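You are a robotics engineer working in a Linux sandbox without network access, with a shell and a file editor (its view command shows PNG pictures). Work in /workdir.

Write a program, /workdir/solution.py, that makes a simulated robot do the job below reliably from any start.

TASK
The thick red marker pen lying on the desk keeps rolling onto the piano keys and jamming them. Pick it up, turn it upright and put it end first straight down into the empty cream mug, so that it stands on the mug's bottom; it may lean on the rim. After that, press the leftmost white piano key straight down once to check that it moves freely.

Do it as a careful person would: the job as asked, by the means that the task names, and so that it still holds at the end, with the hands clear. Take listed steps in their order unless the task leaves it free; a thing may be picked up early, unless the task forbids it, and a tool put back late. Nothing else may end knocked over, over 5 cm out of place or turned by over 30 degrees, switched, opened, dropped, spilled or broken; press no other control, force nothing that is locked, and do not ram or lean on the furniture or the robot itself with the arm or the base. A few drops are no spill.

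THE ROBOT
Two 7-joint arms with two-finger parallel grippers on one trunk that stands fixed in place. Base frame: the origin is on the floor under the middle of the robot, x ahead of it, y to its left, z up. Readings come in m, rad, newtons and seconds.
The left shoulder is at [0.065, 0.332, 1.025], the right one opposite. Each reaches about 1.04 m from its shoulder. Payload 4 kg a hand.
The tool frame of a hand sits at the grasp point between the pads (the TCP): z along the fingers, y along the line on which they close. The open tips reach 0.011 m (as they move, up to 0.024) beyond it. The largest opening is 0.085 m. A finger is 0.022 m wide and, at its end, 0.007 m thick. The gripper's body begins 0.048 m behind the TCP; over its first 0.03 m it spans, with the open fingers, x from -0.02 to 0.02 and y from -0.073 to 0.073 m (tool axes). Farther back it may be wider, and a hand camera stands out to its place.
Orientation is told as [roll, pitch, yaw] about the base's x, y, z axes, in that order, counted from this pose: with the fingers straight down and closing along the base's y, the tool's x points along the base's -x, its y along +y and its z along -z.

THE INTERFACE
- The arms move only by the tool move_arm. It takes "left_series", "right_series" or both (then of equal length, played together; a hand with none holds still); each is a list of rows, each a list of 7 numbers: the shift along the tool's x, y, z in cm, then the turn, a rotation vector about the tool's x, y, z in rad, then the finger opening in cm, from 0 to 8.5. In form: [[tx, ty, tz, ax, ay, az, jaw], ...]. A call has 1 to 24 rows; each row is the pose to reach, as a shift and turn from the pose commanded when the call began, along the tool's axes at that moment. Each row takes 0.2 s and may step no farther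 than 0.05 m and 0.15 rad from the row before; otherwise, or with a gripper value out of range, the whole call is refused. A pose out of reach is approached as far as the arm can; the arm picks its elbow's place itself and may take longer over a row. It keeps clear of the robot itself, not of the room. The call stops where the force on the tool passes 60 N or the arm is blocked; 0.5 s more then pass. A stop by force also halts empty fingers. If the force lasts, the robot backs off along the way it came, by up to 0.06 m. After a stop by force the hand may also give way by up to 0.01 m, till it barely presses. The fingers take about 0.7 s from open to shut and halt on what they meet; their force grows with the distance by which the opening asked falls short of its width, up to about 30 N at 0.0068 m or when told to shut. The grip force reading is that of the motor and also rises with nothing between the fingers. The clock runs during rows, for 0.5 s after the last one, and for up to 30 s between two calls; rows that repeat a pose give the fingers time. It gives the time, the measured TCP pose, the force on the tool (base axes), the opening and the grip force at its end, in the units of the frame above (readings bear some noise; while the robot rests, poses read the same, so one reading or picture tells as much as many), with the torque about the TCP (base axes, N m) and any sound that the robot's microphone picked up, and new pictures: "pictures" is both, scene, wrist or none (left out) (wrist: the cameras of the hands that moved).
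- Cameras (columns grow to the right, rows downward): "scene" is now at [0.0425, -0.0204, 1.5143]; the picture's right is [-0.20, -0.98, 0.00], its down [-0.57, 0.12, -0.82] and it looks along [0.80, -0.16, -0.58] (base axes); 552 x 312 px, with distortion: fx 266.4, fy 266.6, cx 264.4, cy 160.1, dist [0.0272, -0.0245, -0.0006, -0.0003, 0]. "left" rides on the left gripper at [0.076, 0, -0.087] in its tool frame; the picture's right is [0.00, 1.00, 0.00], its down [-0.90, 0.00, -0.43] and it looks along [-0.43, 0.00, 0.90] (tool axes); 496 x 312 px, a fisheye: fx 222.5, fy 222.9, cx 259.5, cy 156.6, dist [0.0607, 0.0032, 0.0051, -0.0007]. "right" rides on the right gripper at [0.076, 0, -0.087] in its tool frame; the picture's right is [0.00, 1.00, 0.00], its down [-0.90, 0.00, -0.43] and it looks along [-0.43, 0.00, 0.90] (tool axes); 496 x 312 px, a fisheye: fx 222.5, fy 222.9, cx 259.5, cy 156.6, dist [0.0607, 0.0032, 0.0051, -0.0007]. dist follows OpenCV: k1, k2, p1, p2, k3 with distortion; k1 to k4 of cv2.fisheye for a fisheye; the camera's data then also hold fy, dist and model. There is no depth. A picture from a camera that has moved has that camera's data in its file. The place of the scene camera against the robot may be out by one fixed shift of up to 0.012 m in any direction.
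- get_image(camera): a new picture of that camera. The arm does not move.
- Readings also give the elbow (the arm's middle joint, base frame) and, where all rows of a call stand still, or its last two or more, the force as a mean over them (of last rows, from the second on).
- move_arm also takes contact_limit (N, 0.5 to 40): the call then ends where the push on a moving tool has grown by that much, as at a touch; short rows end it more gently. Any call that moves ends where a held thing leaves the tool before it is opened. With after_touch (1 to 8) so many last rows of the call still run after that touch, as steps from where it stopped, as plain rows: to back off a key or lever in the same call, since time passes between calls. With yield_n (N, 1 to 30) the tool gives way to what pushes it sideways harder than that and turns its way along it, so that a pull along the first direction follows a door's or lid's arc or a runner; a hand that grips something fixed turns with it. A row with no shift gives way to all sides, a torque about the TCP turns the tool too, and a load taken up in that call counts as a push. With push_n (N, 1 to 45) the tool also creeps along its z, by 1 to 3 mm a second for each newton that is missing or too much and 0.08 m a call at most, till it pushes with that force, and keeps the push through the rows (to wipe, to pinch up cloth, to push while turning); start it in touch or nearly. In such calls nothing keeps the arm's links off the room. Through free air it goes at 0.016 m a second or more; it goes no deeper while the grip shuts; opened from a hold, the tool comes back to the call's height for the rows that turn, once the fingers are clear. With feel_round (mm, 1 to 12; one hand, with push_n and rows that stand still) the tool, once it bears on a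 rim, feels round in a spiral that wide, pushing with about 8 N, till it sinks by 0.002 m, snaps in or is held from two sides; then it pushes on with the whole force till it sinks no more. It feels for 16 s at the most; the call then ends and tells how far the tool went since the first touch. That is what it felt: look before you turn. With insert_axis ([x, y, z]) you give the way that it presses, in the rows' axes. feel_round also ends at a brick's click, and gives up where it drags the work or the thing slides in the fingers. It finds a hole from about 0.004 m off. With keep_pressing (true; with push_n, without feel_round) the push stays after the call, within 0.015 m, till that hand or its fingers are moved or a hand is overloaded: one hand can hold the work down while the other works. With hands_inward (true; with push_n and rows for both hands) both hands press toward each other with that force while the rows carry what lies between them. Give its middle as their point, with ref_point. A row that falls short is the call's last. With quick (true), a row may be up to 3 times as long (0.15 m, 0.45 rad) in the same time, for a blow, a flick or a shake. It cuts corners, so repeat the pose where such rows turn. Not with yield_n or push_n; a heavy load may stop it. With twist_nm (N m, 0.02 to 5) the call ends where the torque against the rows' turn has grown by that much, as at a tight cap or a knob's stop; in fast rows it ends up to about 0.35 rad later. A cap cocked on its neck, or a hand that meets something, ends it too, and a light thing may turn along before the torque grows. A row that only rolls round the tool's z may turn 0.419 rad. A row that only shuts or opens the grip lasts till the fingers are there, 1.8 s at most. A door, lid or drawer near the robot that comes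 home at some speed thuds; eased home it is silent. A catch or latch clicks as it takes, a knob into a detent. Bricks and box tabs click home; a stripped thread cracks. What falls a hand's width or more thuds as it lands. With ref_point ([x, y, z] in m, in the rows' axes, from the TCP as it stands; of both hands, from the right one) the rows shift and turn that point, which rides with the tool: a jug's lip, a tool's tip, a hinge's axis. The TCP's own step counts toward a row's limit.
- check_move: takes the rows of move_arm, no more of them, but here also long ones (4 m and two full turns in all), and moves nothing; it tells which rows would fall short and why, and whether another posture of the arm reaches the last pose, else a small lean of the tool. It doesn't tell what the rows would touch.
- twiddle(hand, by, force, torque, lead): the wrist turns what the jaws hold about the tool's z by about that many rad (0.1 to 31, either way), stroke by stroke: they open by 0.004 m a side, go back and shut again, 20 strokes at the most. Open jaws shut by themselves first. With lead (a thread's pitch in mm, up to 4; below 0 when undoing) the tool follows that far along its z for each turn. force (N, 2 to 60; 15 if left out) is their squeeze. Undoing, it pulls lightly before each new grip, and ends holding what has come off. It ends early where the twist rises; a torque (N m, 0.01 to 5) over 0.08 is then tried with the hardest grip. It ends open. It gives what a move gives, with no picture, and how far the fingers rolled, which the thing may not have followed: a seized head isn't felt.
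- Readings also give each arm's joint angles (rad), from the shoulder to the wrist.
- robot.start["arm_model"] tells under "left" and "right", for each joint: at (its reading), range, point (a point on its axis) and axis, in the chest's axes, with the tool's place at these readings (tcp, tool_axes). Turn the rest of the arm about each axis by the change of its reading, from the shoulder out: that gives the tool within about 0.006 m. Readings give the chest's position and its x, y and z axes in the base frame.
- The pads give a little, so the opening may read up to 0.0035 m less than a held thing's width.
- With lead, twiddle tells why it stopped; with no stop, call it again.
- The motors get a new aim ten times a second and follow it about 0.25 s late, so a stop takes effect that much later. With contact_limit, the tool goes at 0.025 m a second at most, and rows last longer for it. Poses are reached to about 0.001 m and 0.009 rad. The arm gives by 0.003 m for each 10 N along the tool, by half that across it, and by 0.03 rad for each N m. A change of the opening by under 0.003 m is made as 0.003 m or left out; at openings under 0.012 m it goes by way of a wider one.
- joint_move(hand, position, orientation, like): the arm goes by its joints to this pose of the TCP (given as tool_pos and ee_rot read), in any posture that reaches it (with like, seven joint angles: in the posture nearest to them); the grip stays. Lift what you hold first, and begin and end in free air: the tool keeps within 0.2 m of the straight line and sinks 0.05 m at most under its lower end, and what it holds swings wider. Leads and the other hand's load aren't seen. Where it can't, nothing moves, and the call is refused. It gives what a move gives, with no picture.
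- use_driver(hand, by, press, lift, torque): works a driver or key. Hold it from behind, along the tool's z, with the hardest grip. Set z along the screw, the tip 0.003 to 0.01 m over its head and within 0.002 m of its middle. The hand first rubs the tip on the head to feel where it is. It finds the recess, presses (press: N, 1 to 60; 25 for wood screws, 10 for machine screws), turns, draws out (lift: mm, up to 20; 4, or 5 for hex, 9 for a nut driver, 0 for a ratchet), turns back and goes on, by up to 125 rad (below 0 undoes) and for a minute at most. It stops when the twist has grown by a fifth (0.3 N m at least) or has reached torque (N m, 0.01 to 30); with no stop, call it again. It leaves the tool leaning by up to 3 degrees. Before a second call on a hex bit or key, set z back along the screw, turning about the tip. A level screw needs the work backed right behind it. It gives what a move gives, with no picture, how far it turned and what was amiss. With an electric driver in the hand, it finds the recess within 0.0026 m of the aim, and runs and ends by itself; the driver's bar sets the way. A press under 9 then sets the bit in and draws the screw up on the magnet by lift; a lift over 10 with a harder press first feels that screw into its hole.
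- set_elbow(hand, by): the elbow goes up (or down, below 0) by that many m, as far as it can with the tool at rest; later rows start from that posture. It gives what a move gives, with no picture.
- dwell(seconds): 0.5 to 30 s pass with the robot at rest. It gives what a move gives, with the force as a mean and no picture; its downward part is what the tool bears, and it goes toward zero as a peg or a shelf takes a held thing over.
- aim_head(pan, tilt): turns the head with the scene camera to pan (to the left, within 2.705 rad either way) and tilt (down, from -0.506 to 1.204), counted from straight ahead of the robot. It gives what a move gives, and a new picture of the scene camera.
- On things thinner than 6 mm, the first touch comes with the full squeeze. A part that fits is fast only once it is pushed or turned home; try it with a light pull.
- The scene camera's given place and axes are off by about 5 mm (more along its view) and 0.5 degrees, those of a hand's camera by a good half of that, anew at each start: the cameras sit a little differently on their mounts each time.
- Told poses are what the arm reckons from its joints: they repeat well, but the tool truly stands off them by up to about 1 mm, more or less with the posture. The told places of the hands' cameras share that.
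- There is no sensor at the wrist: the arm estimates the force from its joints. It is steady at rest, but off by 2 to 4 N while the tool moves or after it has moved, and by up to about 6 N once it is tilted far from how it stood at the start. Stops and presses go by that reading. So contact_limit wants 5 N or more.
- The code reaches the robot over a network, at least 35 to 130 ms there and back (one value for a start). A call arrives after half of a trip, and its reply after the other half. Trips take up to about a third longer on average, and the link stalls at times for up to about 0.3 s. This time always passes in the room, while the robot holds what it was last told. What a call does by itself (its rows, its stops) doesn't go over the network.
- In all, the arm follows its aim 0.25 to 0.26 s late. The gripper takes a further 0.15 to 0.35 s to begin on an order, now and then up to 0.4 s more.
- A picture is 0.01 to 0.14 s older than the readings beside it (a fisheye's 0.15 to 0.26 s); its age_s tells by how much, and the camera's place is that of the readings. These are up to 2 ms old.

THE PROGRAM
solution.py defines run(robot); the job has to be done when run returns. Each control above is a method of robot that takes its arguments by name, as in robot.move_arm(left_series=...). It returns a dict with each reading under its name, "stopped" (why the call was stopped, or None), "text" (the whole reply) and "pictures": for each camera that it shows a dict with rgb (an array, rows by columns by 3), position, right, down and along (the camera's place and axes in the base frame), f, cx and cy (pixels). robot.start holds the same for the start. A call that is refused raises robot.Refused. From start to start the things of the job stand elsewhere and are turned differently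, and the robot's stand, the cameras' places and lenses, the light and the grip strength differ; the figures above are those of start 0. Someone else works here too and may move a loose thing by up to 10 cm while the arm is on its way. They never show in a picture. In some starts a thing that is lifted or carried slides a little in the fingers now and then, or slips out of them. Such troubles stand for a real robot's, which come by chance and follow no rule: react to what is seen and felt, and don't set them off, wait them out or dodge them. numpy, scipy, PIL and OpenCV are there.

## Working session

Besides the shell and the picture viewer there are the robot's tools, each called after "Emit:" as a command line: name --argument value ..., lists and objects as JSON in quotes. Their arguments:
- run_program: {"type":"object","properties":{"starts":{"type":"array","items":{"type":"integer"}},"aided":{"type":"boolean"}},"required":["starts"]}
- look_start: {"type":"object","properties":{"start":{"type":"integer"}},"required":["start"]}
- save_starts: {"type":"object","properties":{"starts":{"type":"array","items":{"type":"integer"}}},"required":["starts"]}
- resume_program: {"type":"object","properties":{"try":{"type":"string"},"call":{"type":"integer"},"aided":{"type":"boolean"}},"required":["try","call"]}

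Start 0 reads:
time: 0.0
left_tool_pos: [0.3058, 0.22, 1.2154]
left_ee_rot: [0.001, 0.002, 0.002]
left_wrist_force: [0.0, 0.0, 0.0]
left_moment: [0.0, 0.0, 0.0]
left_grip_width: 0.0852
left_grasp_force: 0.1
left_joint angles: [1.225, -0.131, 0.67, 1.408, 0.086, 1.836, 2.602]
left_elbow: [0.0489, 0.38, 1.4419]
right_tool_pos: [0.3581, -0.1163, 1.2157]
right_ee_rot: [0.0, 0.0, -0.004]
right_wrist_force: [0.0, 0.0, 0.0]
right_moment: [0.0, 0.0, 0.0]
right_grip_width: 0.0852
right_grasp_force: 0.2
right_joint angles: [0.545, 0.157, -0.096, 1.141, 0.016, 1.845, 2.505]
right_elbow: [0.1179, -0.3009, 1.441]
chest position: [-0.0, 0.0, 1.0245]
chest axes: [[1.0, -0.0002, 0.0], [0.0002, 1.0, 0.0], [0.0, 0.0, 1.0]]
head pan, tilt: [-0.202, 0.614]
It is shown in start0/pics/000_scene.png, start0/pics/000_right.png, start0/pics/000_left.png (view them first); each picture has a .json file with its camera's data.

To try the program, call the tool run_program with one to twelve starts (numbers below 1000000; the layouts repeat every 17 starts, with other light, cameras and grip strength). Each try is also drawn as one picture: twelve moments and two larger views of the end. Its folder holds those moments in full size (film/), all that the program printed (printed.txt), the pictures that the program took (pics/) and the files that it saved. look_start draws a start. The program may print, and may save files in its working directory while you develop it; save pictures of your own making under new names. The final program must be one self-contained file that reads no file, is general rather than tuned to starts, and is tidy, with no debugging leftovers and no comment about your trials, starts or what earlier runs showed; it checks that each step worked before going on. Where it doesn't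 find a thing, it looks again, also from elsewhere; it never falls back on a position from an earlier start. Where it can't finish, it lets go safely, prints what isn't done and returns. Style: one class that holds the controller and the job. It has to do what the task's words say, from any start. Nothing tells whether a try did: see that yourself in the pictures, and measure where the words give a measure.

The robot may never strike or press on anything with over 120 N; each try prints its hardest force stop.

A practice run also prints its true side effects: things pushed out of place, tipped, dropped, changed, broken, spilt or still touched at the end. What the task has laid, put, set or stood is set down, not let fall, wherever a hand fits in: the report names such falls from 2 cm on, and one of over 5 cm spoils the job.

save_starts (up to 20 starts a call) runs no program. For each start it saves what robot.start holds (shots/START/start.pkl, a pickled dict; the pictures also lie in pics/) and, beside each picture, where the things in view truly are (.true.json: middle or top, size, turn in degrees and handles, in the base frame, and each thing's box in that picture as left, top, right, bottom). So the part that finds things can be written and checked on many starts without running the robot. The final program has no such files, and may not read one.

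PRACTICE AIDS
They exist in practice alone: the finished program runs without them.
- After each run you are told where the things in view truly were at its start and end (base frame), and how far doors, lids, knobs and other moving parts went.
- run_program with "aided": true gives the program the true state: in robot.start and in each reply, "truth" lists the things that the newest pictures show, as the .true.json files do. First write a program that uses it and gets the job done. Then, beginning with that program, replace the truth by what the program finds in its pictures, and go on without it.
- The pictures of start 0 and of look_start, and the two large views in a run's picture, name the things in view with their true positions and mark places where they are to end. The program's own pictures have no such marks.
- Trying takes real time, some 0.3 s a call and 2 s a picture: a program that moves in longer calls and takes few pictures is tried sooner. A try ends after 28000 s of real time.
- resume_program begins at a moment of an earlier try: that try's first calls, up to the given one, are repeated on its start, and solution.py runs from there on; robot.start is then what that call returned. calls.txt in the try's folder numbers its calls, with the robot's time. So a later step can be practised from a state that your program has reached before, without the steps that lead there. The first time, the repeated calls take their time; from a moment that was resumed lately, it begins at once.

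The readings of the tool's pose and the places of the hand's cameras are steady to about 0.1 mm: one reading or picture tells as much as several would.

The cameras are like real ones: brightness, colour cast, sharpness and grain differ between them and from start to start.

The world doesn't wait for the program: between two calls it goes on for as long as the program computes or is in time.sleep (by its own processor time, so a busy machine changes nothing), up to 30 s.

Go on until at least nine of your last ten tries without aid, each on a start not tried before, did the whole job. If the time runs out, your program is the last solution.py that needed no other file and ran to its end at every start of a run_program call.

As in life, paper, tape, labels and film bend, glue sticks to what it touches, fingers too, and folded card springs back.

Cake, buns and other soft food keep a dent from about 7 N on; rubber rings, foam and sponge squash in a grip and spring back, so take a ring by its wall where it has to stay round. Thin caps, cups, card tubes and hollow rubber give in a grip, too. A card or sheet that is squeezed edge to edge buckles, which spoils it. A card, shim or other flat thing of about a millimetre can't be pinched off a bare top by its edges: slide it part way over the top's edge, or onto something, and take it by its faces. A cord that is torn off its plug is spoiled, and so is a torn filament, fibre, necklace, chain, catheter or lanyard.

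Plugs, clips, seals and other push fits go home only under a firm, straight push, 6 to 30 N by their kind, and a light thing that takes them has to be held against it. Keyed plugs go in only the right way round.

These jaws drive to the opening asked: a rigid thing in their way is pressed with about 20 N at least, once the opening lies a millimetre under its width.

```bash
cd /workdir; ls -laR . | head -50; cat start0/pics/*.json; nproc; python -V; python -c "import numpy, scipy, cv2, PIL; print(numpy.__version__, scipy.__version__, cv2.__version__, PIL.__version__)"
```

```text
.:
total 16
drwxr-xr-x  4 agent agent 4096 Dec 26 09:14 .
drwxr-xr-x 22 root  root  4096 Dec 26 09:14 ..
drwxr-xr-x  2 agent agent 4096 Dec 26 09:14 pics
drwxr-xr-x  3 agent agent 4096 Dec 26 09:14 start0

./pics:
total 8
drwxr-xr-x 2 agent agent 4096 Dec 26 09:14 .
drwxr-xr-x 4 agent agent 4096 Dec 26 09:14 ..

./start0:
total 12
drwxr-xr-x 3 agent agent 4096 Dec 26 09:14 .
drwxr-xr-x 4 agent agent 4096 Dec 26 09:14 ..
drwxr-xr-x 2 agent agent 4096 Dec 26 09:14 pics

./start0/pics:
total 676
drwxr-xr-x 2 agent agent   4096 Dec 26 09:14 .
drwxr-xr-x 3 agent agent   4096 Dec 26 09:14 ..
-rw-r--r-- 1 agent agent    270 Jan  1  1970 000_left.json
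-rw-r--r-- 1 agent agent 198255 Jan  1  1970 000_left.png
-rw-r--r-- 1 agent agent    271 Jan  1  1970 000_right.json
-rw-r--r-- 1 agent agent 199939 Jan  1  1970 000_right.png
-rw-r--r-- 1 agent agent    276 Jan  1  1970 000_scene.json
-rw-r--r-- 1 agent agent 268767 Jan  1  1970 000_scene.png
{"position": [0.2305, 0.2202, 1.3023], "right": [-0.001, 1.0, 0.0016], "down": [0.9034, 0.0001, 0.4288], "along": [0.4288, 0.0019, -0.9034], "f": 222.5, "cx": 259.5, "cy": 156.6, "fy": 222.9, "dist": [0.0607, 0.0032, 0.0051, -0.0007], "model": "fisheye", "age_s": 0.223}{"position": [0.282, -0.1164, 1.3037], "right": [0.003, 1.0, -0.001], "down": [0.9031, -0.0023, 0.4295], "along": [0.4295, -0.0022, -0.9031], "f": 222.5, "cx": 259.5, "cy": 156.6, "fy": 222.9, "dist": [0.0607, 0.0032, 0.0051, -0.0007], "model": "fisheye", "age_s": 0.206}{"position": [0.0425, -0.0204, 1.5143], "right": [-0.2019, -0.9794, 0.0], "down": [-0.5651, 0.1165, -0.8168], "along": [0.8, -0.1649, -0.577], "f": 266.4, "cx": 264.4, "cy": 160.1, "fy": 266.6, "dist": [0.0272, -0.0245, -0.0006, -0.0003, 0], "model": "radial", "age_s": 0.029}2
Python 3.13.15
2.3.5 1.16.1 4.12.0 12.3.0
```

View /workdir/start0/pics/000_scene.png

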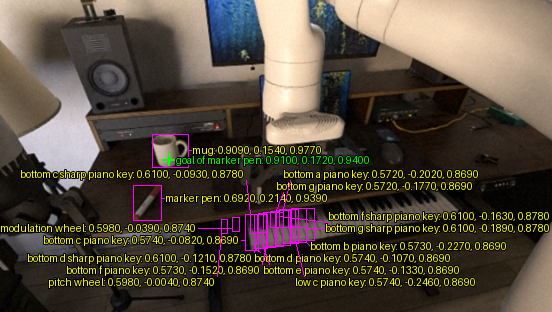

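View /workdir/start0/pics/000_right.png

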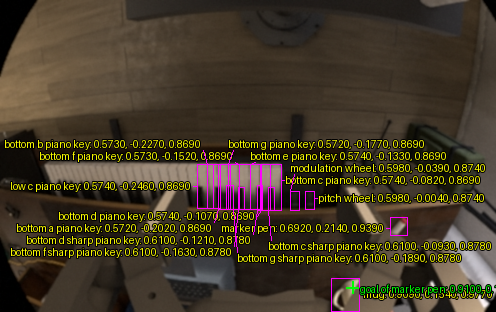

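View /workdir/start0/pics/000_left.png

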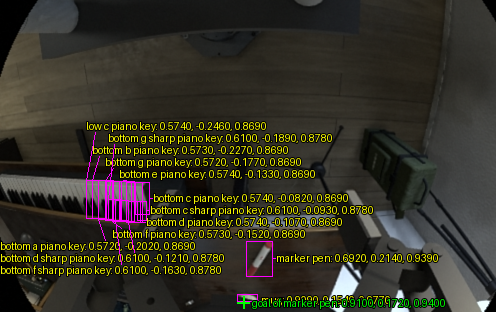

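Emit:
save_starts --starts '[0,1,2,3,4,5,6,7,8,9,10,11,12,13,14,15,16]'

```text
shots/0: start.pkl, pics/000_scene.true.json, pics/000_right.true.json, pics/000_left.true.json
shots/1: start.pkl, pics/000_scene.true.json, pics/000_right.true.json, pics/000_left.true.json
shots/2: start.pkl, pics/000_scene.true.json, pics/000_right.true.json, pics/000_left.true.json
shots/3: start.pkl, pics/000_scene.true.json, pics/000_right.true.json, pics/000_left.true.json
shots/4: start.pkl, pics/000_scene.true.json, pics/000_right.true.json, pics/000_left.true.json
shots/5: start.pkl, pics/000_scene.true.json, pics/000_right.true.json, pics/000_left.true.json
shots/6: start.pkl, pics/000_scene.true.json, pics/000_right.true.json, pics/000_left.true.json
shots/7: start.pkl, pics/000_scene.true.json, pics/000_right.true.json, pics/000_left.true.json
shots/8: start.pkl, pics/000_scene.true.json, pics/000_right.true.json, pics/000_left.true.json
shots/9: start.pkl, pics/000_scene.true.json, pics/000_right.true.json, pics/000_left.true.json
shots/10: start.pkl, pics/000_scene.true.json, pics/000_right.true.json, pics/000_left.true.json
shots/11: start.pkl, pics/000_scene.true.json, pics/000_right.true.json, pics/000_left.true.json
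shots/12: start.pkl, pics/000_scene.true.json, pics/000_right.true.json, pics/000_left.true.json
shots/13: start.pkl, pics/000_scene.true.json, pics/000_right.true.json, pics/000_left.true.json
shots/14: start.pkl, pics/000_scene.true.json, pics/000_right.true.json, pics/000_left.true.json
shots/15: start.pkl, pics/000_scene.true.json, pics/000_right.true.json, pics/000_left.true.json
shots/16: start.pkl, pics/000_scene.true.json, pics/000_right.true.json, pics/000_left.true.json
```

Emit:
look_start --start 1

```text
time: 0.0
left_tool_pos: [0.3502, 0.1373, 1.2159]
left_ee_rot: [0.0, 0.0, 0.0]
left_wrist_force: [0.0, 0.0, 0.0]
left_moment: [0.0, 0.0, 0.0]
left_grip_width: 0.0852
left_grasp_force: 0.0
left_joint angles: [0.461, 0.112, -0.145, 1.196, 0.016, 1.836, 2.541]
left_elbow: [0.1041, 0.314, 1.4431]
right_tool_pos: [0.3466, -0.1456, 1.2157]
right_ee_rot: [0.0, 0.002, 0.0]
right_wrist_force: [0.0, 0.0, 0.0]
right_moment: [0.0, 0.0, 0.0]
right_grip_width: 0.0852
right_grasp_force: 0.1
right_joint angles: [0.562, 0.091, -0.009, 1.22, 0.0, 1.834, 2.573]
right_elbow: [0.0949, -0.3139, 1.444]
chest position: [0.0, 0.0002, 1.0248]
chest axes: [[1.0, -0.0002, 0.0], [0.0002, 1.0, 0.0], [0.0, 0.0, 1.0]]
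head pan, tilt: [0.206, 0.717]
pictures: runs/002_start1/pics/000_scene.png, runs/002_start1/pics/000_right.png, runs/002_start1/pics/000_left.png
```

```bash
cd /workdir; ls -R shots/0 runs; cat shots/0/pics/000_scene.true.json; echo; python -c "
import pickle,pprint
d=pickle.load(open('shots/0/start.pkl','rb'))
for k,v in d.items():
    if k=='pictures':
        for c,p in v.items(): print(c,{a:(b if a!='rgb' else b.shape) for a,b in p.items()})
    else: print(k, ':', pprint.pformat(v,width=200))
"
```

```text
runs:
002_start1

runs/002_start1:
pics

runs/002_start1/pics:
000_left.json
000_left.png
000_right.json
000_right.png
000_scene.json
000_scene.png

shots/0:
pics
start.pkl

shots/0/pics:
000_left.json
000_left.png
000_left.true.json
000_right.json
000_right.png
000_right.true.json
000_scene.json
000_scene.png
000_scene.true.json
{"time_s": 0.0, "things": [{"name": "marker pen", "centre": [0.692, 0.214, 0.939], "size": [0.135, 0.02, 0.018], "yaw": -22.0, "tilt": 0, "foot_top_z": [0.93, 0.948], "box": [133, 185, 161, 220]}, {"name": "mug", "centre": [0.909, 0.154, 0.977], "size": [0.116, 0.078, 0.095], "yaw": -93.0, "tilt": 0, "foot_top_z": [0.93, 1.025], "handles": [[0.907, 0.1, 0.985]], "box": [152, 134, 188, 167]}, {"name": "bottom c piano key", "centre": [0.574, -0.082, 0.869], "handles": [[0.537, -0.084, 0.88]], "moves": "turns", "axis": [0.0, -1.0, 0.0], "pivot": [0.67, -0.084, 0.875], "now": -0.0, "shut_open": [0.0, 4.0], "box": [245, 214, 258, 250]}, {"name": "bottom d piano key", "centre": [0.574, -0.107, 0.869], "handles": [[0.537, -0.107, 0.88]], "moves": "turns", "axis": [0.0, -1.0, 0.0], "pivot": [0.67, -0.107, 0.875], "now": -0.0, "shut_open": [0.0, 4.0], "box": [254, 214, 267, 248]}, {"name": "bottom e piano key", "centre": [0.574, -0.133, 0.869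], "handles": [[0.537, -0.131, 0.88]], "moves": "turns", "axis": [0.0, -1.0, 0.0], "pivot": [0.67, -0.131, 0.875], "now": -0.0, "shut_open": [0.0, 4.0], "box": [263, 212, 275, 247]}, {"name": "bottom f piano key", "centre": [0.573, -0.152, 0.869], "handles": [[0.537, -0.154, 0.88]], "moves": "turns", "axis": [0.0, -1.0, 0.0], "pivot": [0.67, -0.154, 0.875], "now": -0.0, "shut_open": [0.0, 4.0], "box": [266, 212, 283, 246]}, {"name": "bottom g piano key", "centre": [0.572, -0.177, 0.869], "handles": [[0.537, -0.177, 0.88]], "moves": "turns", "axis": [0.0, -1.0, 0.0], "pivot": [0.67, -0.177, 0.875], "now": -0.0, "shut_open": [0.0, 4.0], "box": [276, 210, 290, 245]}, {"name": "bottom a piano key", "centre": [0.572, -0.202, 0.869], "handles": [[0.537, -0.201, 0.88]], "moves": "turns", "axis": [0.0, -1.0, 0.0], "pivot": [0.67, -0.201, 0.875], "now": -0.0, "shut_open": [0.0, 4.0], "box": [283, 209, 298, 243]}, {"name": "bottom d sharp piano key", "centre": [0.61, -0.121, 0.878], "handles": [[0.588, -0.121, 0.89]], "moves": "turns", "axis": [0.0, -1.0, 0.0], "pivot": [0.67, -0.121, 0.875], "now": -0.0, "shut_open": [0.0, 4.0], "box": [258, 213, 266, 232]}, {"name": "bottom c sharp piano key", "centre": [0.61, -0.093, 0.878], "handles": [[0.588, -0.093, 0.89]], "moves": "turns", "axis": [0.0, -1.0, 0.0], "pivot": [0.67, -0.093, 0.875], "now": -0.0, "shut_open": [0.0, 4.0], "box": [250, 214, 257, 233]}, {"name": "bottom b piano key", "centre": [0.573, -0.227, 0.869], "handles": [[0.537, -0.224, 0.88]], "moves": "turns", "axis": [0.0, -1.0, 0.0], "pivot": [0.67, -0.224, 0.875], "now": -0.0, "shut_open": [0.0, 4.0], "box": [291, 208, 306, 242]}, {"name": "bottom f sharp piano key", "centre": [0.61, -0.163, 0.878], "handles": [[0.588, -0.163, 0.89]], "moves": "turns", "axis": [0.0,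 -1.0, 0.0], "pivot": [0.67, -0.163, 0.875], "now": -0.0, "shut_open": [0.0, 4.0], "box": [270, 211, 279, 227]}, {"name": "modulation wheel", "centre": [0.598, -0.039, 0.874], "handles": [[0.598, -0.039, 0.903]], "moves": "turns", "axis": [0.0, 1.0, 0.0], "pivot": [0.598, -0.039, 0.873], "now": 0.0, "shut_open": [0.0, 40.0], "box": [232, 217, 239, 231]}, {"name": "bottom g sharp piano key", "centre": [0.61, -0.189, 0.878], "handles": [[0.588, -0.189, 0.89]], "moves": "turns", "axis": [0.0, -1.0, 0.0], "pivot": [0.67, -0.189, 0.875], "now": -0.0, "shut_open": [0.0, 4.0], "box": [279, 209, 288, 227]}, {"name": "low c piano key", "centre": [0.574, -0.246, 0.869], "handles": [[0.537, -0.248, 0.88]], "moves": "turns", "axis": [0.0, -1.0, 0.0], "pivot": [0.67, -0.248, 0.875], "now": -0.0, "shut_open": [0.0, 4.0], "box": [295, 208, 314, 240]}, {"name": "pitch wheel", "centre": [0.598, -0.004, 0.874], "handles": [[0.598, -0.004, 0.903]], "moves": "turns", "axis": [0.0, 1.0, 0.0], "pivot": [0.598, -0.004, 0.873], "now": 0.0, "shut_open": [0.0, 40.0], "box": [221, 219, 227, 233]}]}
stopped : None
text : ('time: 0.0\n'
 'left_tool_pos: [0.3058, 0.22, 1.2154]\n'
 'left_ee_rot: [0.001, 0.002, 0.002]\n'
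 'left_wrist_force: [0.0, 0.0, 0.0]\n'
 'left_moment: [0.0, 0.0, 0.0]\n'
 'left_grip_width: 0.0852\n'
 'left_grasp_force: 0.1\n'
 'left_joint angles: [1.225, -0.131, 0.67, 1.408, 0.086, 1.836, 2.602]\n'
 'left_elbow: [0.0489, 0.38, 1.4419]\n'
 'right_tool_pos: [0.3581, -0.1163, 1.2157]\n'
 'right_ee_rot: [0.0, 0.0, -0.004]\n'
 'right_wrist_force: [0.0, 0.0, 0.0]\n'
 'right_moment: [0.0, 0.0, 0.0]\n'
 'right_grip_width: 0.0852\n'
 'right_grasp_force: 0.2\n'
 'right_joint angles: [0.545, 0.157, -0.096, 1.141, 0.016, 1.845, 2.505]\n'
 'right_elbow: [0.1179, -0.3009, 1.441]\n'
 'chest position: [-0.0, 0.0, 1.0245]\n'
 'chest axes: [[1.0, -0.0002, 0.0], [0.0002, 1.0, 0.0], [0.0, 0.0, 1.0]]\n'
 'head pan, tilt: [-0.202, 0.614]')
time : 0.0
left_tool_pos : [0.3058, 0.22, 1.2154]
left_ee_rot : [0.001, 0.002, 0.002]
left_wrist_force : [0.0, 0.0, 0.0]
left_moment : [0.0, 0.0, 0.0]
left_grip_width : 0.0852
left_grasp_force : 0.1
left_joint angles : [1.225, -0.131, 0.67, 1.408, 0.086, 1.836, 2.602]
left_elbow : [0.0489, 0.38, 1.4419]
right_tool_pos : [0.3581, -0.1163, 1.2157]
right_ee_rot : [0.0, 0.0, -0.004]
right_wrist_force : [0.0, 0.0, 0.0]
right_moment : [0.0, 0.0, 0.0]
right_grip_width : 0.0852
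right_grasp_force : 0.2
right_joint angles : [0.545, 0.157, -0.096, 1.141, 0.016, 1.845, 2.505]
right_elbow : [0.1179, -0.3009, 1.441]
chest position : [-0.0, 0.0, 1.0245]
chest axes : [[1.0, -0.0002, 0.0], [0.0002, 1.0, 0.0], [0.0, 0.0, 1.0]]
head pan, tilt : [-0.202, 0.614]
scene {'position': array([ 0.0425, -0.0204,  1.5143]), 'right': array([-0.2019, -0.9794,  0.    ]), 'down': array([-0.5651,  0.1165, -0.8168]), 'along': array([ 0.8   , -0.1649, -0.577 ]), 'f': 266.4, 'cx': 264.4, 'cy': 160.1, 'fy': 266.6, 'dist': array([ 0.0272, -0.0245, -0.0006, -0.0003,  0.    ]), 'model': 'radial', 'age_s': 0.029, 'rgb': (312, 552, 3)}
right {'position': array([ 0.282 , -0.1164,  1.3037]), 'right': array([ 0.003,  1.   , -0.001]), 'down': array([ 0.9031, -0.0023,  0.4295]), 'along': array([ 0.4295, -0.0022, -0.9031]), 'f': 222.5, 'cx': 259.5, 'cy': 156.6, 'fy': 222.9, 'dist': array([ 0.0607,  0.0032,  0.0051, -0.0007]), 'model': 'fisheye', 'age_s': 0.206, 'rgb': (312, 496, 3)}
left {'position': array([0.2305, 0.2202, 1.3023]), 'right': array([-0.001 ,  1.    ,  0.0016]), 'down': array([9.034e-01, 1.000e-04, 4.288e-01]), 'along': array([ 0.4288,  0.0019, -0.9034]), 'f': 222.5, 'cx': 259.5, 'cy': 156.6, 'fy': 222.9, 'dist': array([ 0.0607,  0.0032,  0.0051, -0.0007]), 'model': 'fisheye', 'age_s': 0.223, 'rgb': (312, 496, 3)}
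arm_model : {'left': {'at': [1.22592, -0.13107, 0.67038, 1.40883, 0.08552, 1.83661, 2.60281],
          'axis': [[0.0, 0.0, -1.0], [0.9411, 0.3381, 0.0], [-0.0442, 0.123, 0.9914], [0.5293, 0.8446, -0.0812], [0.8291, -0.4945, 0.2609], [0.512, 0.859, 0.0012], [-0.0009, 0.0019, -1.0]],
          'point': [[0.06, 0.33, -0.1284], [0.0651, 0.3318, 0.0], [0.0618, 0.3599, 0.2086], [0.0491, 0.3804, 0.4177], [0.2185, 0.2719, 0.4726], [0.3063, 0.2194, 0.5002], [0.306, 0.2196, 0.3328]],
          'range': [[-3.05433, 3.05433], [-2.19911, 2.19911], [-3.05433, 3.05433], [0.03491, 2.53073], [-3.05433, 3.05433], [-2.04204, 2.04204], [-3.05433, 3.05433]],
          'slides': [False, False, False, False, False, False, False],
          'tcp': [0.3059, 0.2198, 0.1907],
          'tool_axes': [[-1.0, -0.0013, 0.0009], [-0.0013, 1.0, 0.0019], [-0.0009, 0.0019, -1.0]]},
 'right': {'at': [0.54402, 0.15656, -0.09564, 1.14179, 0.01588, 1.84464, 2.50472],
           'axis': [[0.0, 0.0, 1.0], [-0.5176, 0.8556, 0.0], [-0.1333, -0.0807, -0.9878], [-0.5959, 0.8029, 0.0149], [-0.7756, -0.5706, -0.2698], [-0.5925, 0.8056, -0.0004], [0.0003, 0.0007, 1.0]],
           'point': [[0.06, -0.33, -0.1284],
                     [0.0628, -0.3346, 0.0],
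                     [0.0941, -0.3231, 0.2078],
                     [0.1184, -0.301, 0.4157],
                     [0.2762, -0.1769, 0.4721],
                     [0.3583, -0.1163, 0.5006],
                     [0.3582, -0.1163, 0.3332]],
           'range': [[-3.05433, 3.05433], [-2.19911, 2.19911], [-3.05433, 3.05433], [0.03491, 2.53073], [-3.05433, 3.05433], [-2.04204, 2.04204], [-3.05433, 3.05433]],
           'slides': [False, False, False, False, False, False, False],
           'tcp': [0.3581, -0.1164, 0.1911],
           'tool_axes': [[-1.0, 0.0027, 0.0003], [0.0027, 1.0, -0.0007], [-0.0003, -0.0007, -1.0]]}}
```

View /workdir/runs/002_start1/pics/000_scene.png

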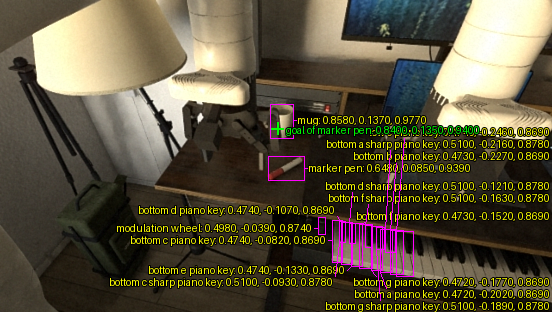

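```bash
cd /workdir; cat > tab.py <<'E'
import json,pickle,numpy as np,cv2,sys
S=range(17)
for s in S:
    d=pickle.load(open(f'shots/{s}/start.pkl','rb'))
    th={}
    for c in ['scene','left','right']:
        for t in json.load(open(f'shots/{s}/pics/000_{c}.true.json'))['things']:
            th.setdefault(t['name'],t).setdefault('cams',[]).append(c[0])
    print('---',s,'L',d['left_tool_pos'],'R',d['right_tool_pos'],'head',d['head pan, tilt'],'chest',d['chest position'],d['chest axes'][0])
    for n,t in th.items():
        if 'key' in n and n!='bottom c piano key': continue
        if 'wheel' in n: continue
        print('   ',n,t['centre'],t.get('size'),t.get('yaw'),t.get('handles'),t.get('axis'),t['cams'])
for c in ['scene','left','right']:
    ims=[pickle.load(open(f'shots/{s}/start.pkl','rb'))['pictures'][c]['rgb'] for s in S]
    ims=[cv2.putText(i.copy(),str(s),(5,20),0,.7,(0,255,0),2) for s,i in enumerate(ims)]
    ims.append(ims[0]*0)
    for k in range(2):
        m=np.vstack([np.hstack(ims[k*9+r*3:k*9+r*3+3]) for r in range(3)])
        cv2.imwrite(f'pics/m_{c}_{k}.png',m[...,::-1])
E
python tab.py
```

```text
--- 0 L [0.3058, 0.22, 1.2154] R [0.3581, -0.1163, 1.2157] head [-0.202, 0.614] chest [-0.0, 0.0, 1.0245] [1.0, -0.0002, 0.0]
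    marker pen [0.692, 0.214, 0.939] [0.135, 0.02, 0.018] -22.0 None None ['s', 'l', 'r']
    mug [0.909, 0.154, 0.977] [0.116, 0.078, 0.095] -93.0 [[0.907, 0.1, 0.985]] None ['s', 'l', 'r']
    bottom c piano key [0.574, -0.082, 0.869] None None [[0.537, -0.084, 0.88]] [0.0, -1.0, 0.0] ['s', 'l', 'r']
--- 1 L [0.3502, 0.1373, 1.2159] R [0.3466, -0.1456, 1.2157] head [0.206, 0.717] chest [0.0, 0.0002, 1.0248] [1.0, -0.0002, 0.0]
    marker pen [0.648, 0.085, 0.939] [0.135, 0.02, 0.018] 142.0 None None ['s', 'l', 'r']
    mug [0.858, 0.137, 0.977] [0.116, 0.078, 0.095] 8.0 [[0.911, 0.144, 0.985]] None ['s', 'l', 'r']
    bottom c piano key [0.474, -0.082, 0.869] None None [[0.437, -0.084, 0.88]] [0.0, -1.0, 0.0] ['s', 'l', 'r']
--- 2 L [0.3084, 0.2157, 1.2155] R [0.3723, -0.0548, 1.2161] head [-0.052, 0.663] chest [0.0001, 0.0001, 1.0248] [1.0, -0.0002, 0.0]
    marker pen [0.62, 0.213, 0.939] [0.135, 0.02, 0.018] -92.0 None None ['s', 'l', 'r']
    mug [0.98, 0.173, 0.977] [0.116, 0.078, 0.095] -123.0 [[0.951, 0.128, 0.985]] None ['s', 'l', 'r']
    bottom c piano key [0.574, -0.032, 0.869] None None [[0.537, -0.034, 0.88]] [0.0, -1.0, 0.0] ['s', 'l', 'r']
--- 3 L [0.3509, 0.134, 1.2395] R [0.3443, -0.1517, 1.2161] head [0.215, 0.661] chest [0.0001, -0.0, 1.0249] [1.0, -0.0002, 0.0]
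    marker pen [0.652, 0.088, 0.939] [0.135, 0.02, 0.018] -40.0 None None ['s', 'l', 'r']
    mug [0.876, 0.111, 0.977] [0.116, 0.078, 0.095] 179.0 [[0.823, 0.112, 0.985]] None ['s', 'l', 'r']
    bottom c piano key [0.524, -0.132, 0.869] None None [[0.487, -0.134, 0.88]] [0.0, -1.0, 0.0] ['s', 'l', 'r']
--- 4 L [0.3351, 0.1711, 1.2501] R [0.3472, -0.1441, 1.2163] head [-0.066, 0.733] chest [-0.0, 0.0, 1.0247] [1.0, -0.0002, 0.0]
    marker pen [0.716, 0.104, 0.939] [0.135, 0.02, 0.018] -72.0 None None ['s', 'l', 'r']
    mug [0.824, 0.164, 0.977] [0.116, 0.078, 0.095] 85.0 [[0.828, 0.217, 0.985]] None ['s', 'l', 'r']
    bottom c piano key [0.524, -0.082, 0.869] None None [[0.487, -0.084, 0.88]] [0.0, -1.0, 0.0] ['s', 'l', 'r']
--- 5 L [0.3141, 0.2073, 1.2158] R [0.3711, -0.0623, 1.2398] head [0.007, 0.716] chest [0.0, -0.0001, 1.0246] [1.0, -0.0002, 0.0]
    marker pen [0.642, 0.168, 0.939] [0.135, 0.02, 0.018] -109.0 None None ['s', 'l', 'r']
    mug [0.792, 0.18, 0.977] [0.116, 0.078, 0.095] -25.0 [[0.841, 0.158, 0.985]] None ['s', 'l', 'r']
    bottom c piano key [0.474, -0.082, 0.869] None None [[0.437, -0.084, 0.88]] [0.0, -1.0, 0.0] ['s', 'l', 'r']
--- 6 L [0.3446, 0.1512, 1.2162] R [0.3593, -0.1113, 1.2156] head [-0.023, 0.761] chest [0.0, 0.0, 1.0248] [1.0, -0.0002, 0.0]
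    marker pen [0.603, 0.102, 0.939] [0.135, 0.02, 0.018] 62.0 None None ['s', 'l', 'r']
    mug [0.838, 0.101, 0.977] [0.116, 0.078, 0.095] 25.0 [[0.887, 0.124, 0.985]] None ['s', 'l', 'r']
    bottom c piano key [0.524, -0.132, 0.869] None None [[0.487, -0.134, 0.88]] [0.0, -1.0, 0.0] ['s', 'l', 'r']
--- 7 L [0.3257, 0.1885, 1.2162] R [0.3728, -0.0541, 1.2165] head [0.281, 0.852] chest [0.0, -0.0, 1.0248] [1.0, -0.0002, 0.0]
    marker pen [0.583, 0.23, 0.939] [0.135, 0.02, 0.018] 13.0 None None ['s', 'l', 'r']
    mug [0.87, 0.198, 0.977] [0.116, 0.078, 0.095] 12.0 [[0.922, 0.209, 0.985]] None ['s', 'l', 'r']
    bottom c piano key [0.474, -0.032, 0.869] None None [[0.437, -0.034, 0.88]] [0.0, -1.0, 0.0] ['s', 'l', 'r']
--- 8 L [0.3344, 0.1735, 1.2161] R [0.3439, -0.1529, 1.2161] head [0.241, 0.853] chest [0.0001, -0.0, 1.0247] [1.0, -0.0002, 0.0]
    marker pen [0.591, 0.152, 0.939] [0.135, 0.02, 0.018] 131.0 None None ['s', 'l', 'r']
    mug [0.847, 0.064, 0.977] [0.116, 0.078, 0.095] 1.0 [[0.901, 0.065, 0.985]] None ['s', 'l', 'r']
    bottom c piano key [0.524, -0.082, 0.869] None None [[0.487, -0.084, 0.88]] [0.0, -1.0, 0.0] ['s', 'l', 'r']
--- 9 L [0.3195, 0.1982, 1.2157] R [0.3498, -0.1389, 1.216] head [0.002, 0.874] chest [0.0, -0.0001, 1.0247] [1.0, -0.0002, 0.0]
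    marker pen [0.646, 0.107, 0.939] [0.135, 0.02, 0.018] -41.0 None None ['s', 'l', 'r']
    mug [0.858, 0.181, 0.977] [0.116, 0.078, 0.095] 81.0 [[0.866, 0.233, 0.985]] None ['s', 'l', 'r']
    bottom c piano key [0.474, -0.082, 0.869] None None [[0.437, -0.084, 0.88]] [0.0, -1.0, 0.0] ['s', 'l', 'r']
--- 10 L [0.3158, 0.2044, 1.2159] R [0.3665, -0.0825, 1.216] head [0.316, 0.759] chest [-0.0, 0.0, 1.0247] [1.0, -0.0002, 0.0]
    marker pen [0.649, 0.189, 0.939] [0.135, 0.02, 0.018] -175.0 None None ['s', 'l', 'r']
    mug [0.795, 0.191, 0.977] [0.116, 0.078, 0.095] -121.0 [[0.767, 0.145, 0.985]] None ['s', 'l', 'r']
    bottom c piano key [0.524, -0.032, 0.869] None None [[0.487, -0.034, 0.88]] [0.0, -1.0, 0.0] ['s', 'l', 'r']
--- 11 L [0.3057, 0.2196, 1.2153] R [0.37, -0.0695, 1.2159] head [0.047, 0.782] chest [-0.0, 0.0001, 1.0248] [1.0, -0.0002, 0.0]
    marker pen [0.656, 0.195, 0.939] [0.135, 0.02, 0.018] -89.0 None None ['s', 'l', 'r']
    mug [0.936, 0.2, 0.977] [0.116, 0.078, 0.095] 11.0 [[0.988, 0.21, 0.985]] None ['s', 'l', 'r']
    bottom c piano key [0.574, -0.032, 0.869] None None [[0.537, -0.034, 0.88]] [0.0, -1.0, 0.0] ['s', 'l', 'r']
--- 12 L [0.3402, 0.1599, 1.2466] R [0.362, -0.1004, 1.2158] head [0.33, 0.81] chest [-0.0001, -0.0001, 1.0249] [1.0, -0.0002, 0.0]
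    marker pen [0.644, 0.198, 0.939] [0.135, 0.02, 0.018] 35.0 None None ['s', 'l', 'r']
    mug [0.968, 0.134, 0.977] [0.116, 0.078, 0.095] 62.0 [[0.994, 0.181, 0.985]] None ['s', 'l', 'r']
    bottom c piano key [0.574, -0.082, 0.869] None None [[0.537, -0.084, 0.88]] [0.0, -1.0, 0.0] ['s', 'l', 'r']
--- 13 L [0.3302, 0.1788, 1.2159] R [0.3383, -0.1643, 1.2162] head [0.066, 0.688] chest [0.0001, 0.0, 1.0249] [1.0, -0.0002, 0.0]
    marker pen [0.572, 0.093, 0.939] [0.135, 0.02, 0.018] -99.0 None None ['s', 'l', 'r']
    mug [0.857, 0.088, 0.977] [0.116, 0.078, 0.095] -125.0 [[0.826, 0.044, 0.985]] None ['s', 'l', 'r']
    bottom c piano key [0.524, -0.132, 0.869] None None [[0.487, -0.134, 0.88]] [0.0, -1.0, 0.0] ['s', 'l', 'r']
--- 14 L [0.3048, 0.5801, 1.2161] R [0.3565, -0.1195, 1.216] head [0.183, 0.616] chest [0.0, 0.0001, 1.0247] [1.0, -0.0002, 0.0]
    marker pen [0.669, 0.171, 0.939] [0.135, 0.02, 0.018] 161.0 None None ['s', 'l', 'r']
    mug [0.785, 0.044, 0.977] [0.116, 0.078, 0.095] -178.0 [[0.732, 0.042, 0.985]] None ['s', 'l', 'r']
    bottom c piano key [0.574, -0.132, 0.869] None None [[0.537, -0.134, 0.88]] [0.0, -1.0, 0.0] ['s', 'l', 'r']
--- 15 L [0.314, 0.2086, 1.2163] R [0.353, -0.1286, 1.2152] head [-0.211, 0.565] chest [0.0001, -0.0001, 1.0248] [1.0, -0.0002, 0.0]
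    marker pen [0.851, 0.221, 0.939] [0.135, 0.02, 0.018] -14.0 None None ['s', 'l', 'r']
    mug [0.808, 0.11, 0.977] [0.116, 0.078, 0.095] -112.0 [[0.789, 0.06, 0.985]] None ['s', 'l', 'r']
    bottom c piano key [0.574, -0.082, 0.869] None None [[0.537, -0.084, 0.88]] [0.0, -1.0, 0.0] ['s', 'l', 'r']
--- 16 L [0.3076, 0.2163, 1.2162] R [0.3698, -0.0699, 1.2158] head [0.08, 0.693] chest [-0.0, -0.0001, 1.0248] [1.0, -0.0002, 0.0]
    marker pen [0.645, 0.162, 0.939] [0.135, 0.02, 0.018] 172.0 None None ['s', 'l', 'r']
    mug [0.863, 0.182, 0.977] [0.116, 0.078, 0.095] 71.0 [[0.881, 0.232, 0.985]] None ['s', 'l', 'r']
    bottom c piano key [0.524, -0.032, 0.869] None None [[0.487, -0.034, 0.88]] [0.0, -1.0, 0.0] ['s', 'l', 'r']
```

View /workdir/pics/m_scene_0.png

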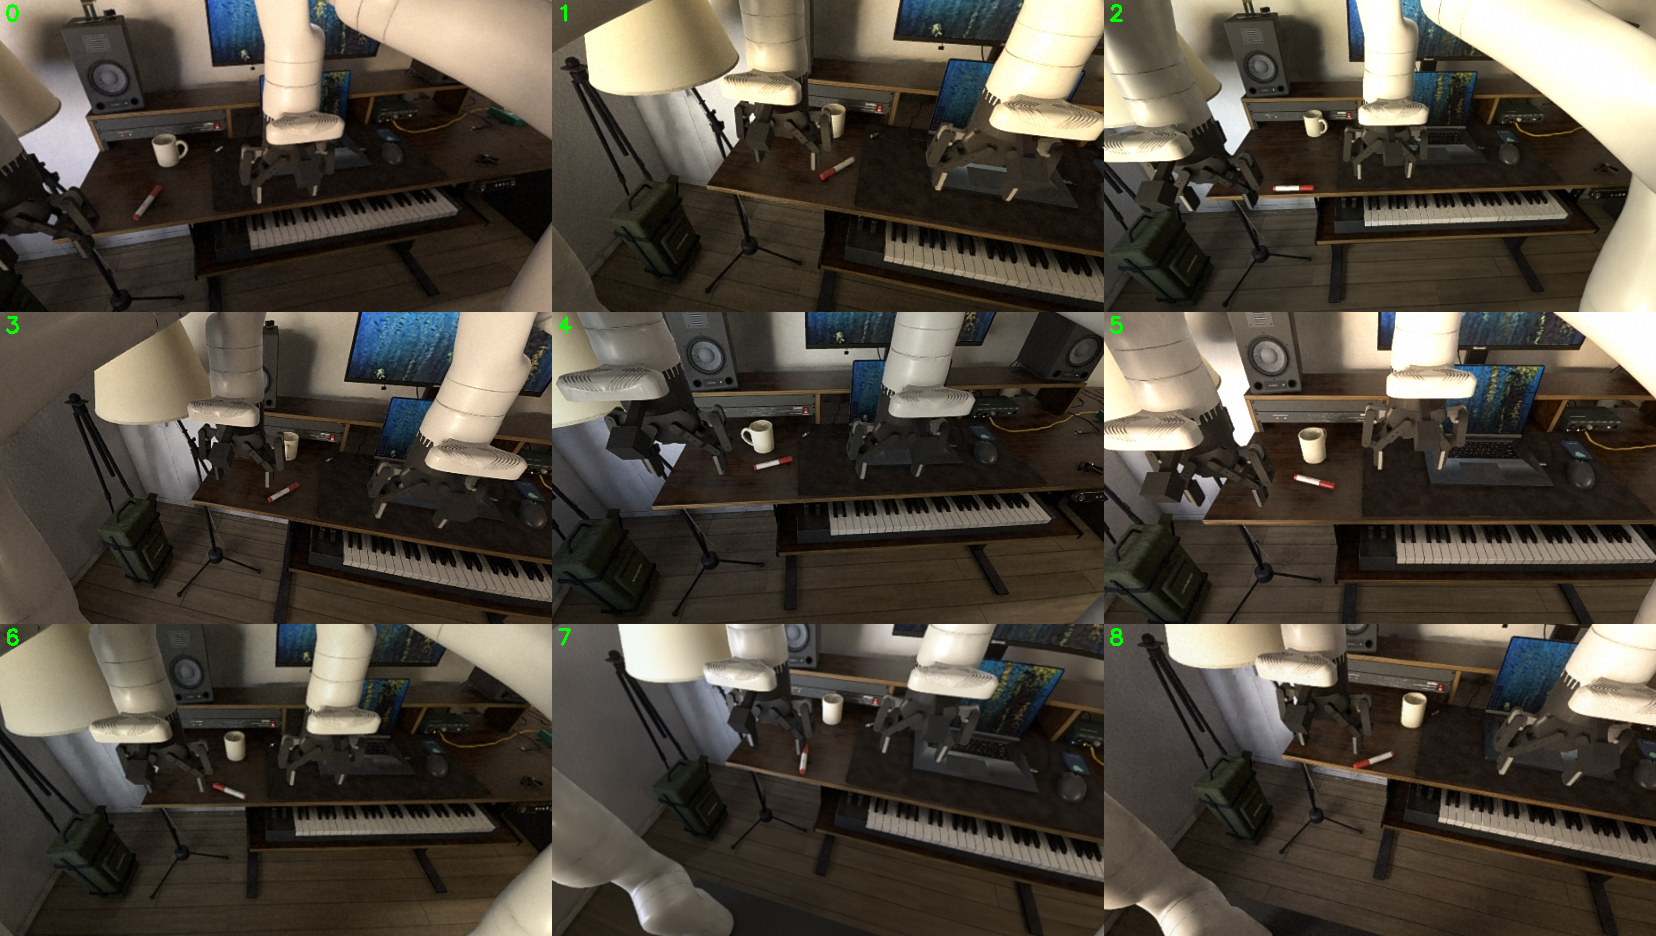

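View /workdir/pics/m_scene_1.png

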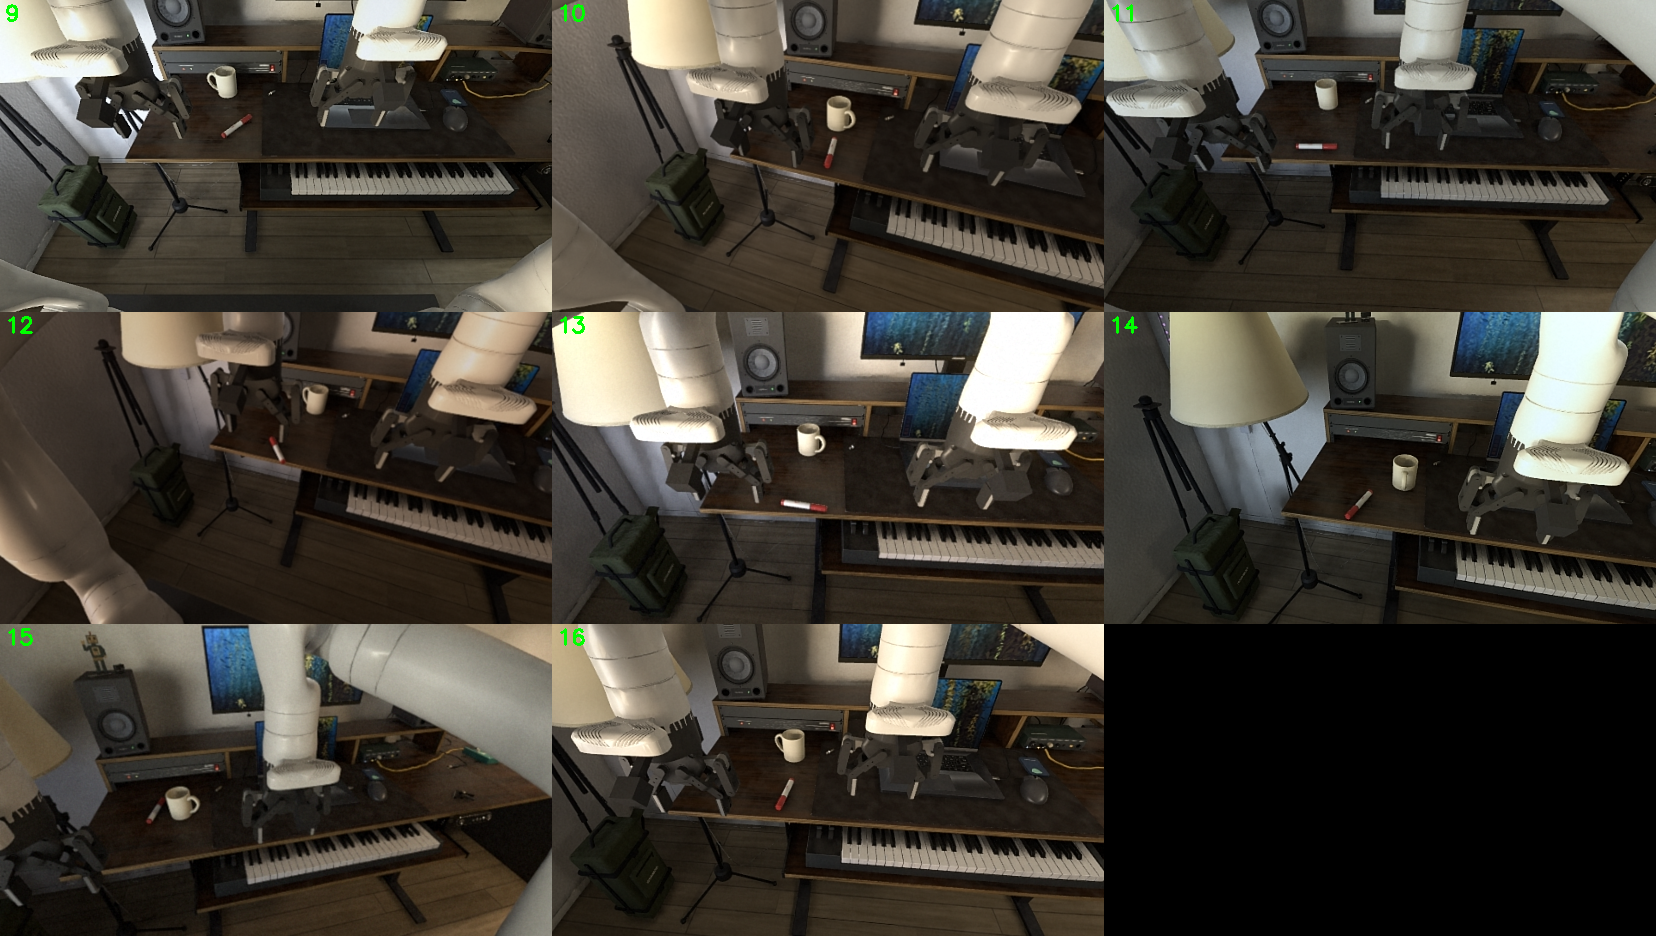

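View /workdir/pics/m_left_0.png

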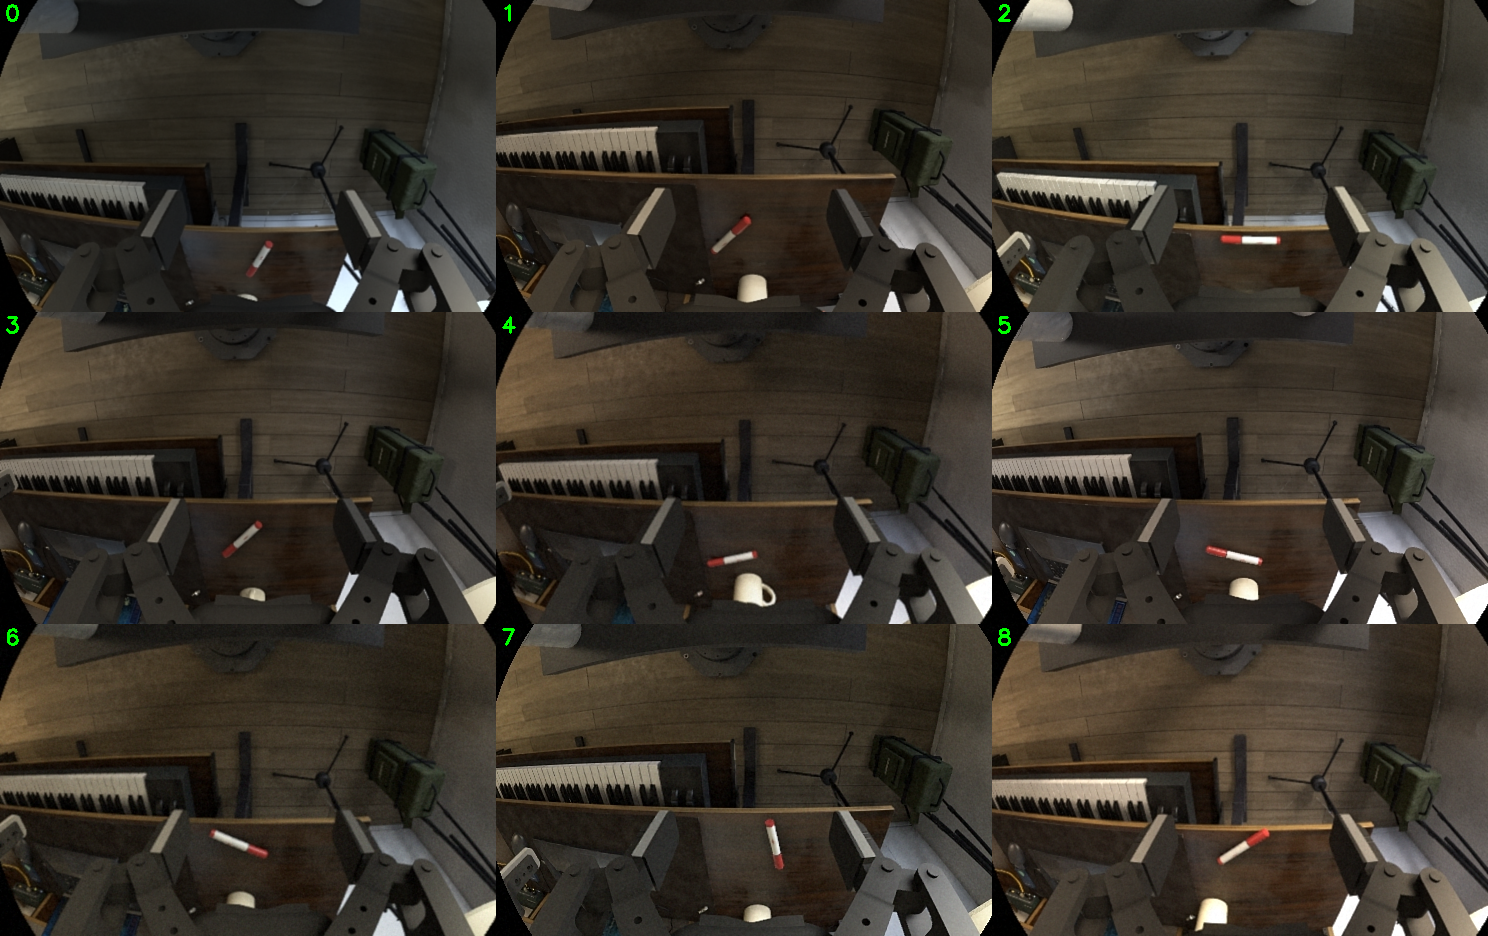

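```bash
cd /workdir; python -c "
import pickle,cv2,numpy as np
im=pickle.load(open('shots/14/start.pkl','rb'))['pictures']['scene']['rgb']
g=(255*(im/255.)**.6).astype(np.uint8)
cv2.imwrite('pics/z.png',cv2.resize(g,None,fx=3,fy=3,interpolation=cv2.INTER_CUBIC)[...,::-1])
"
```

```text
(no output)
```

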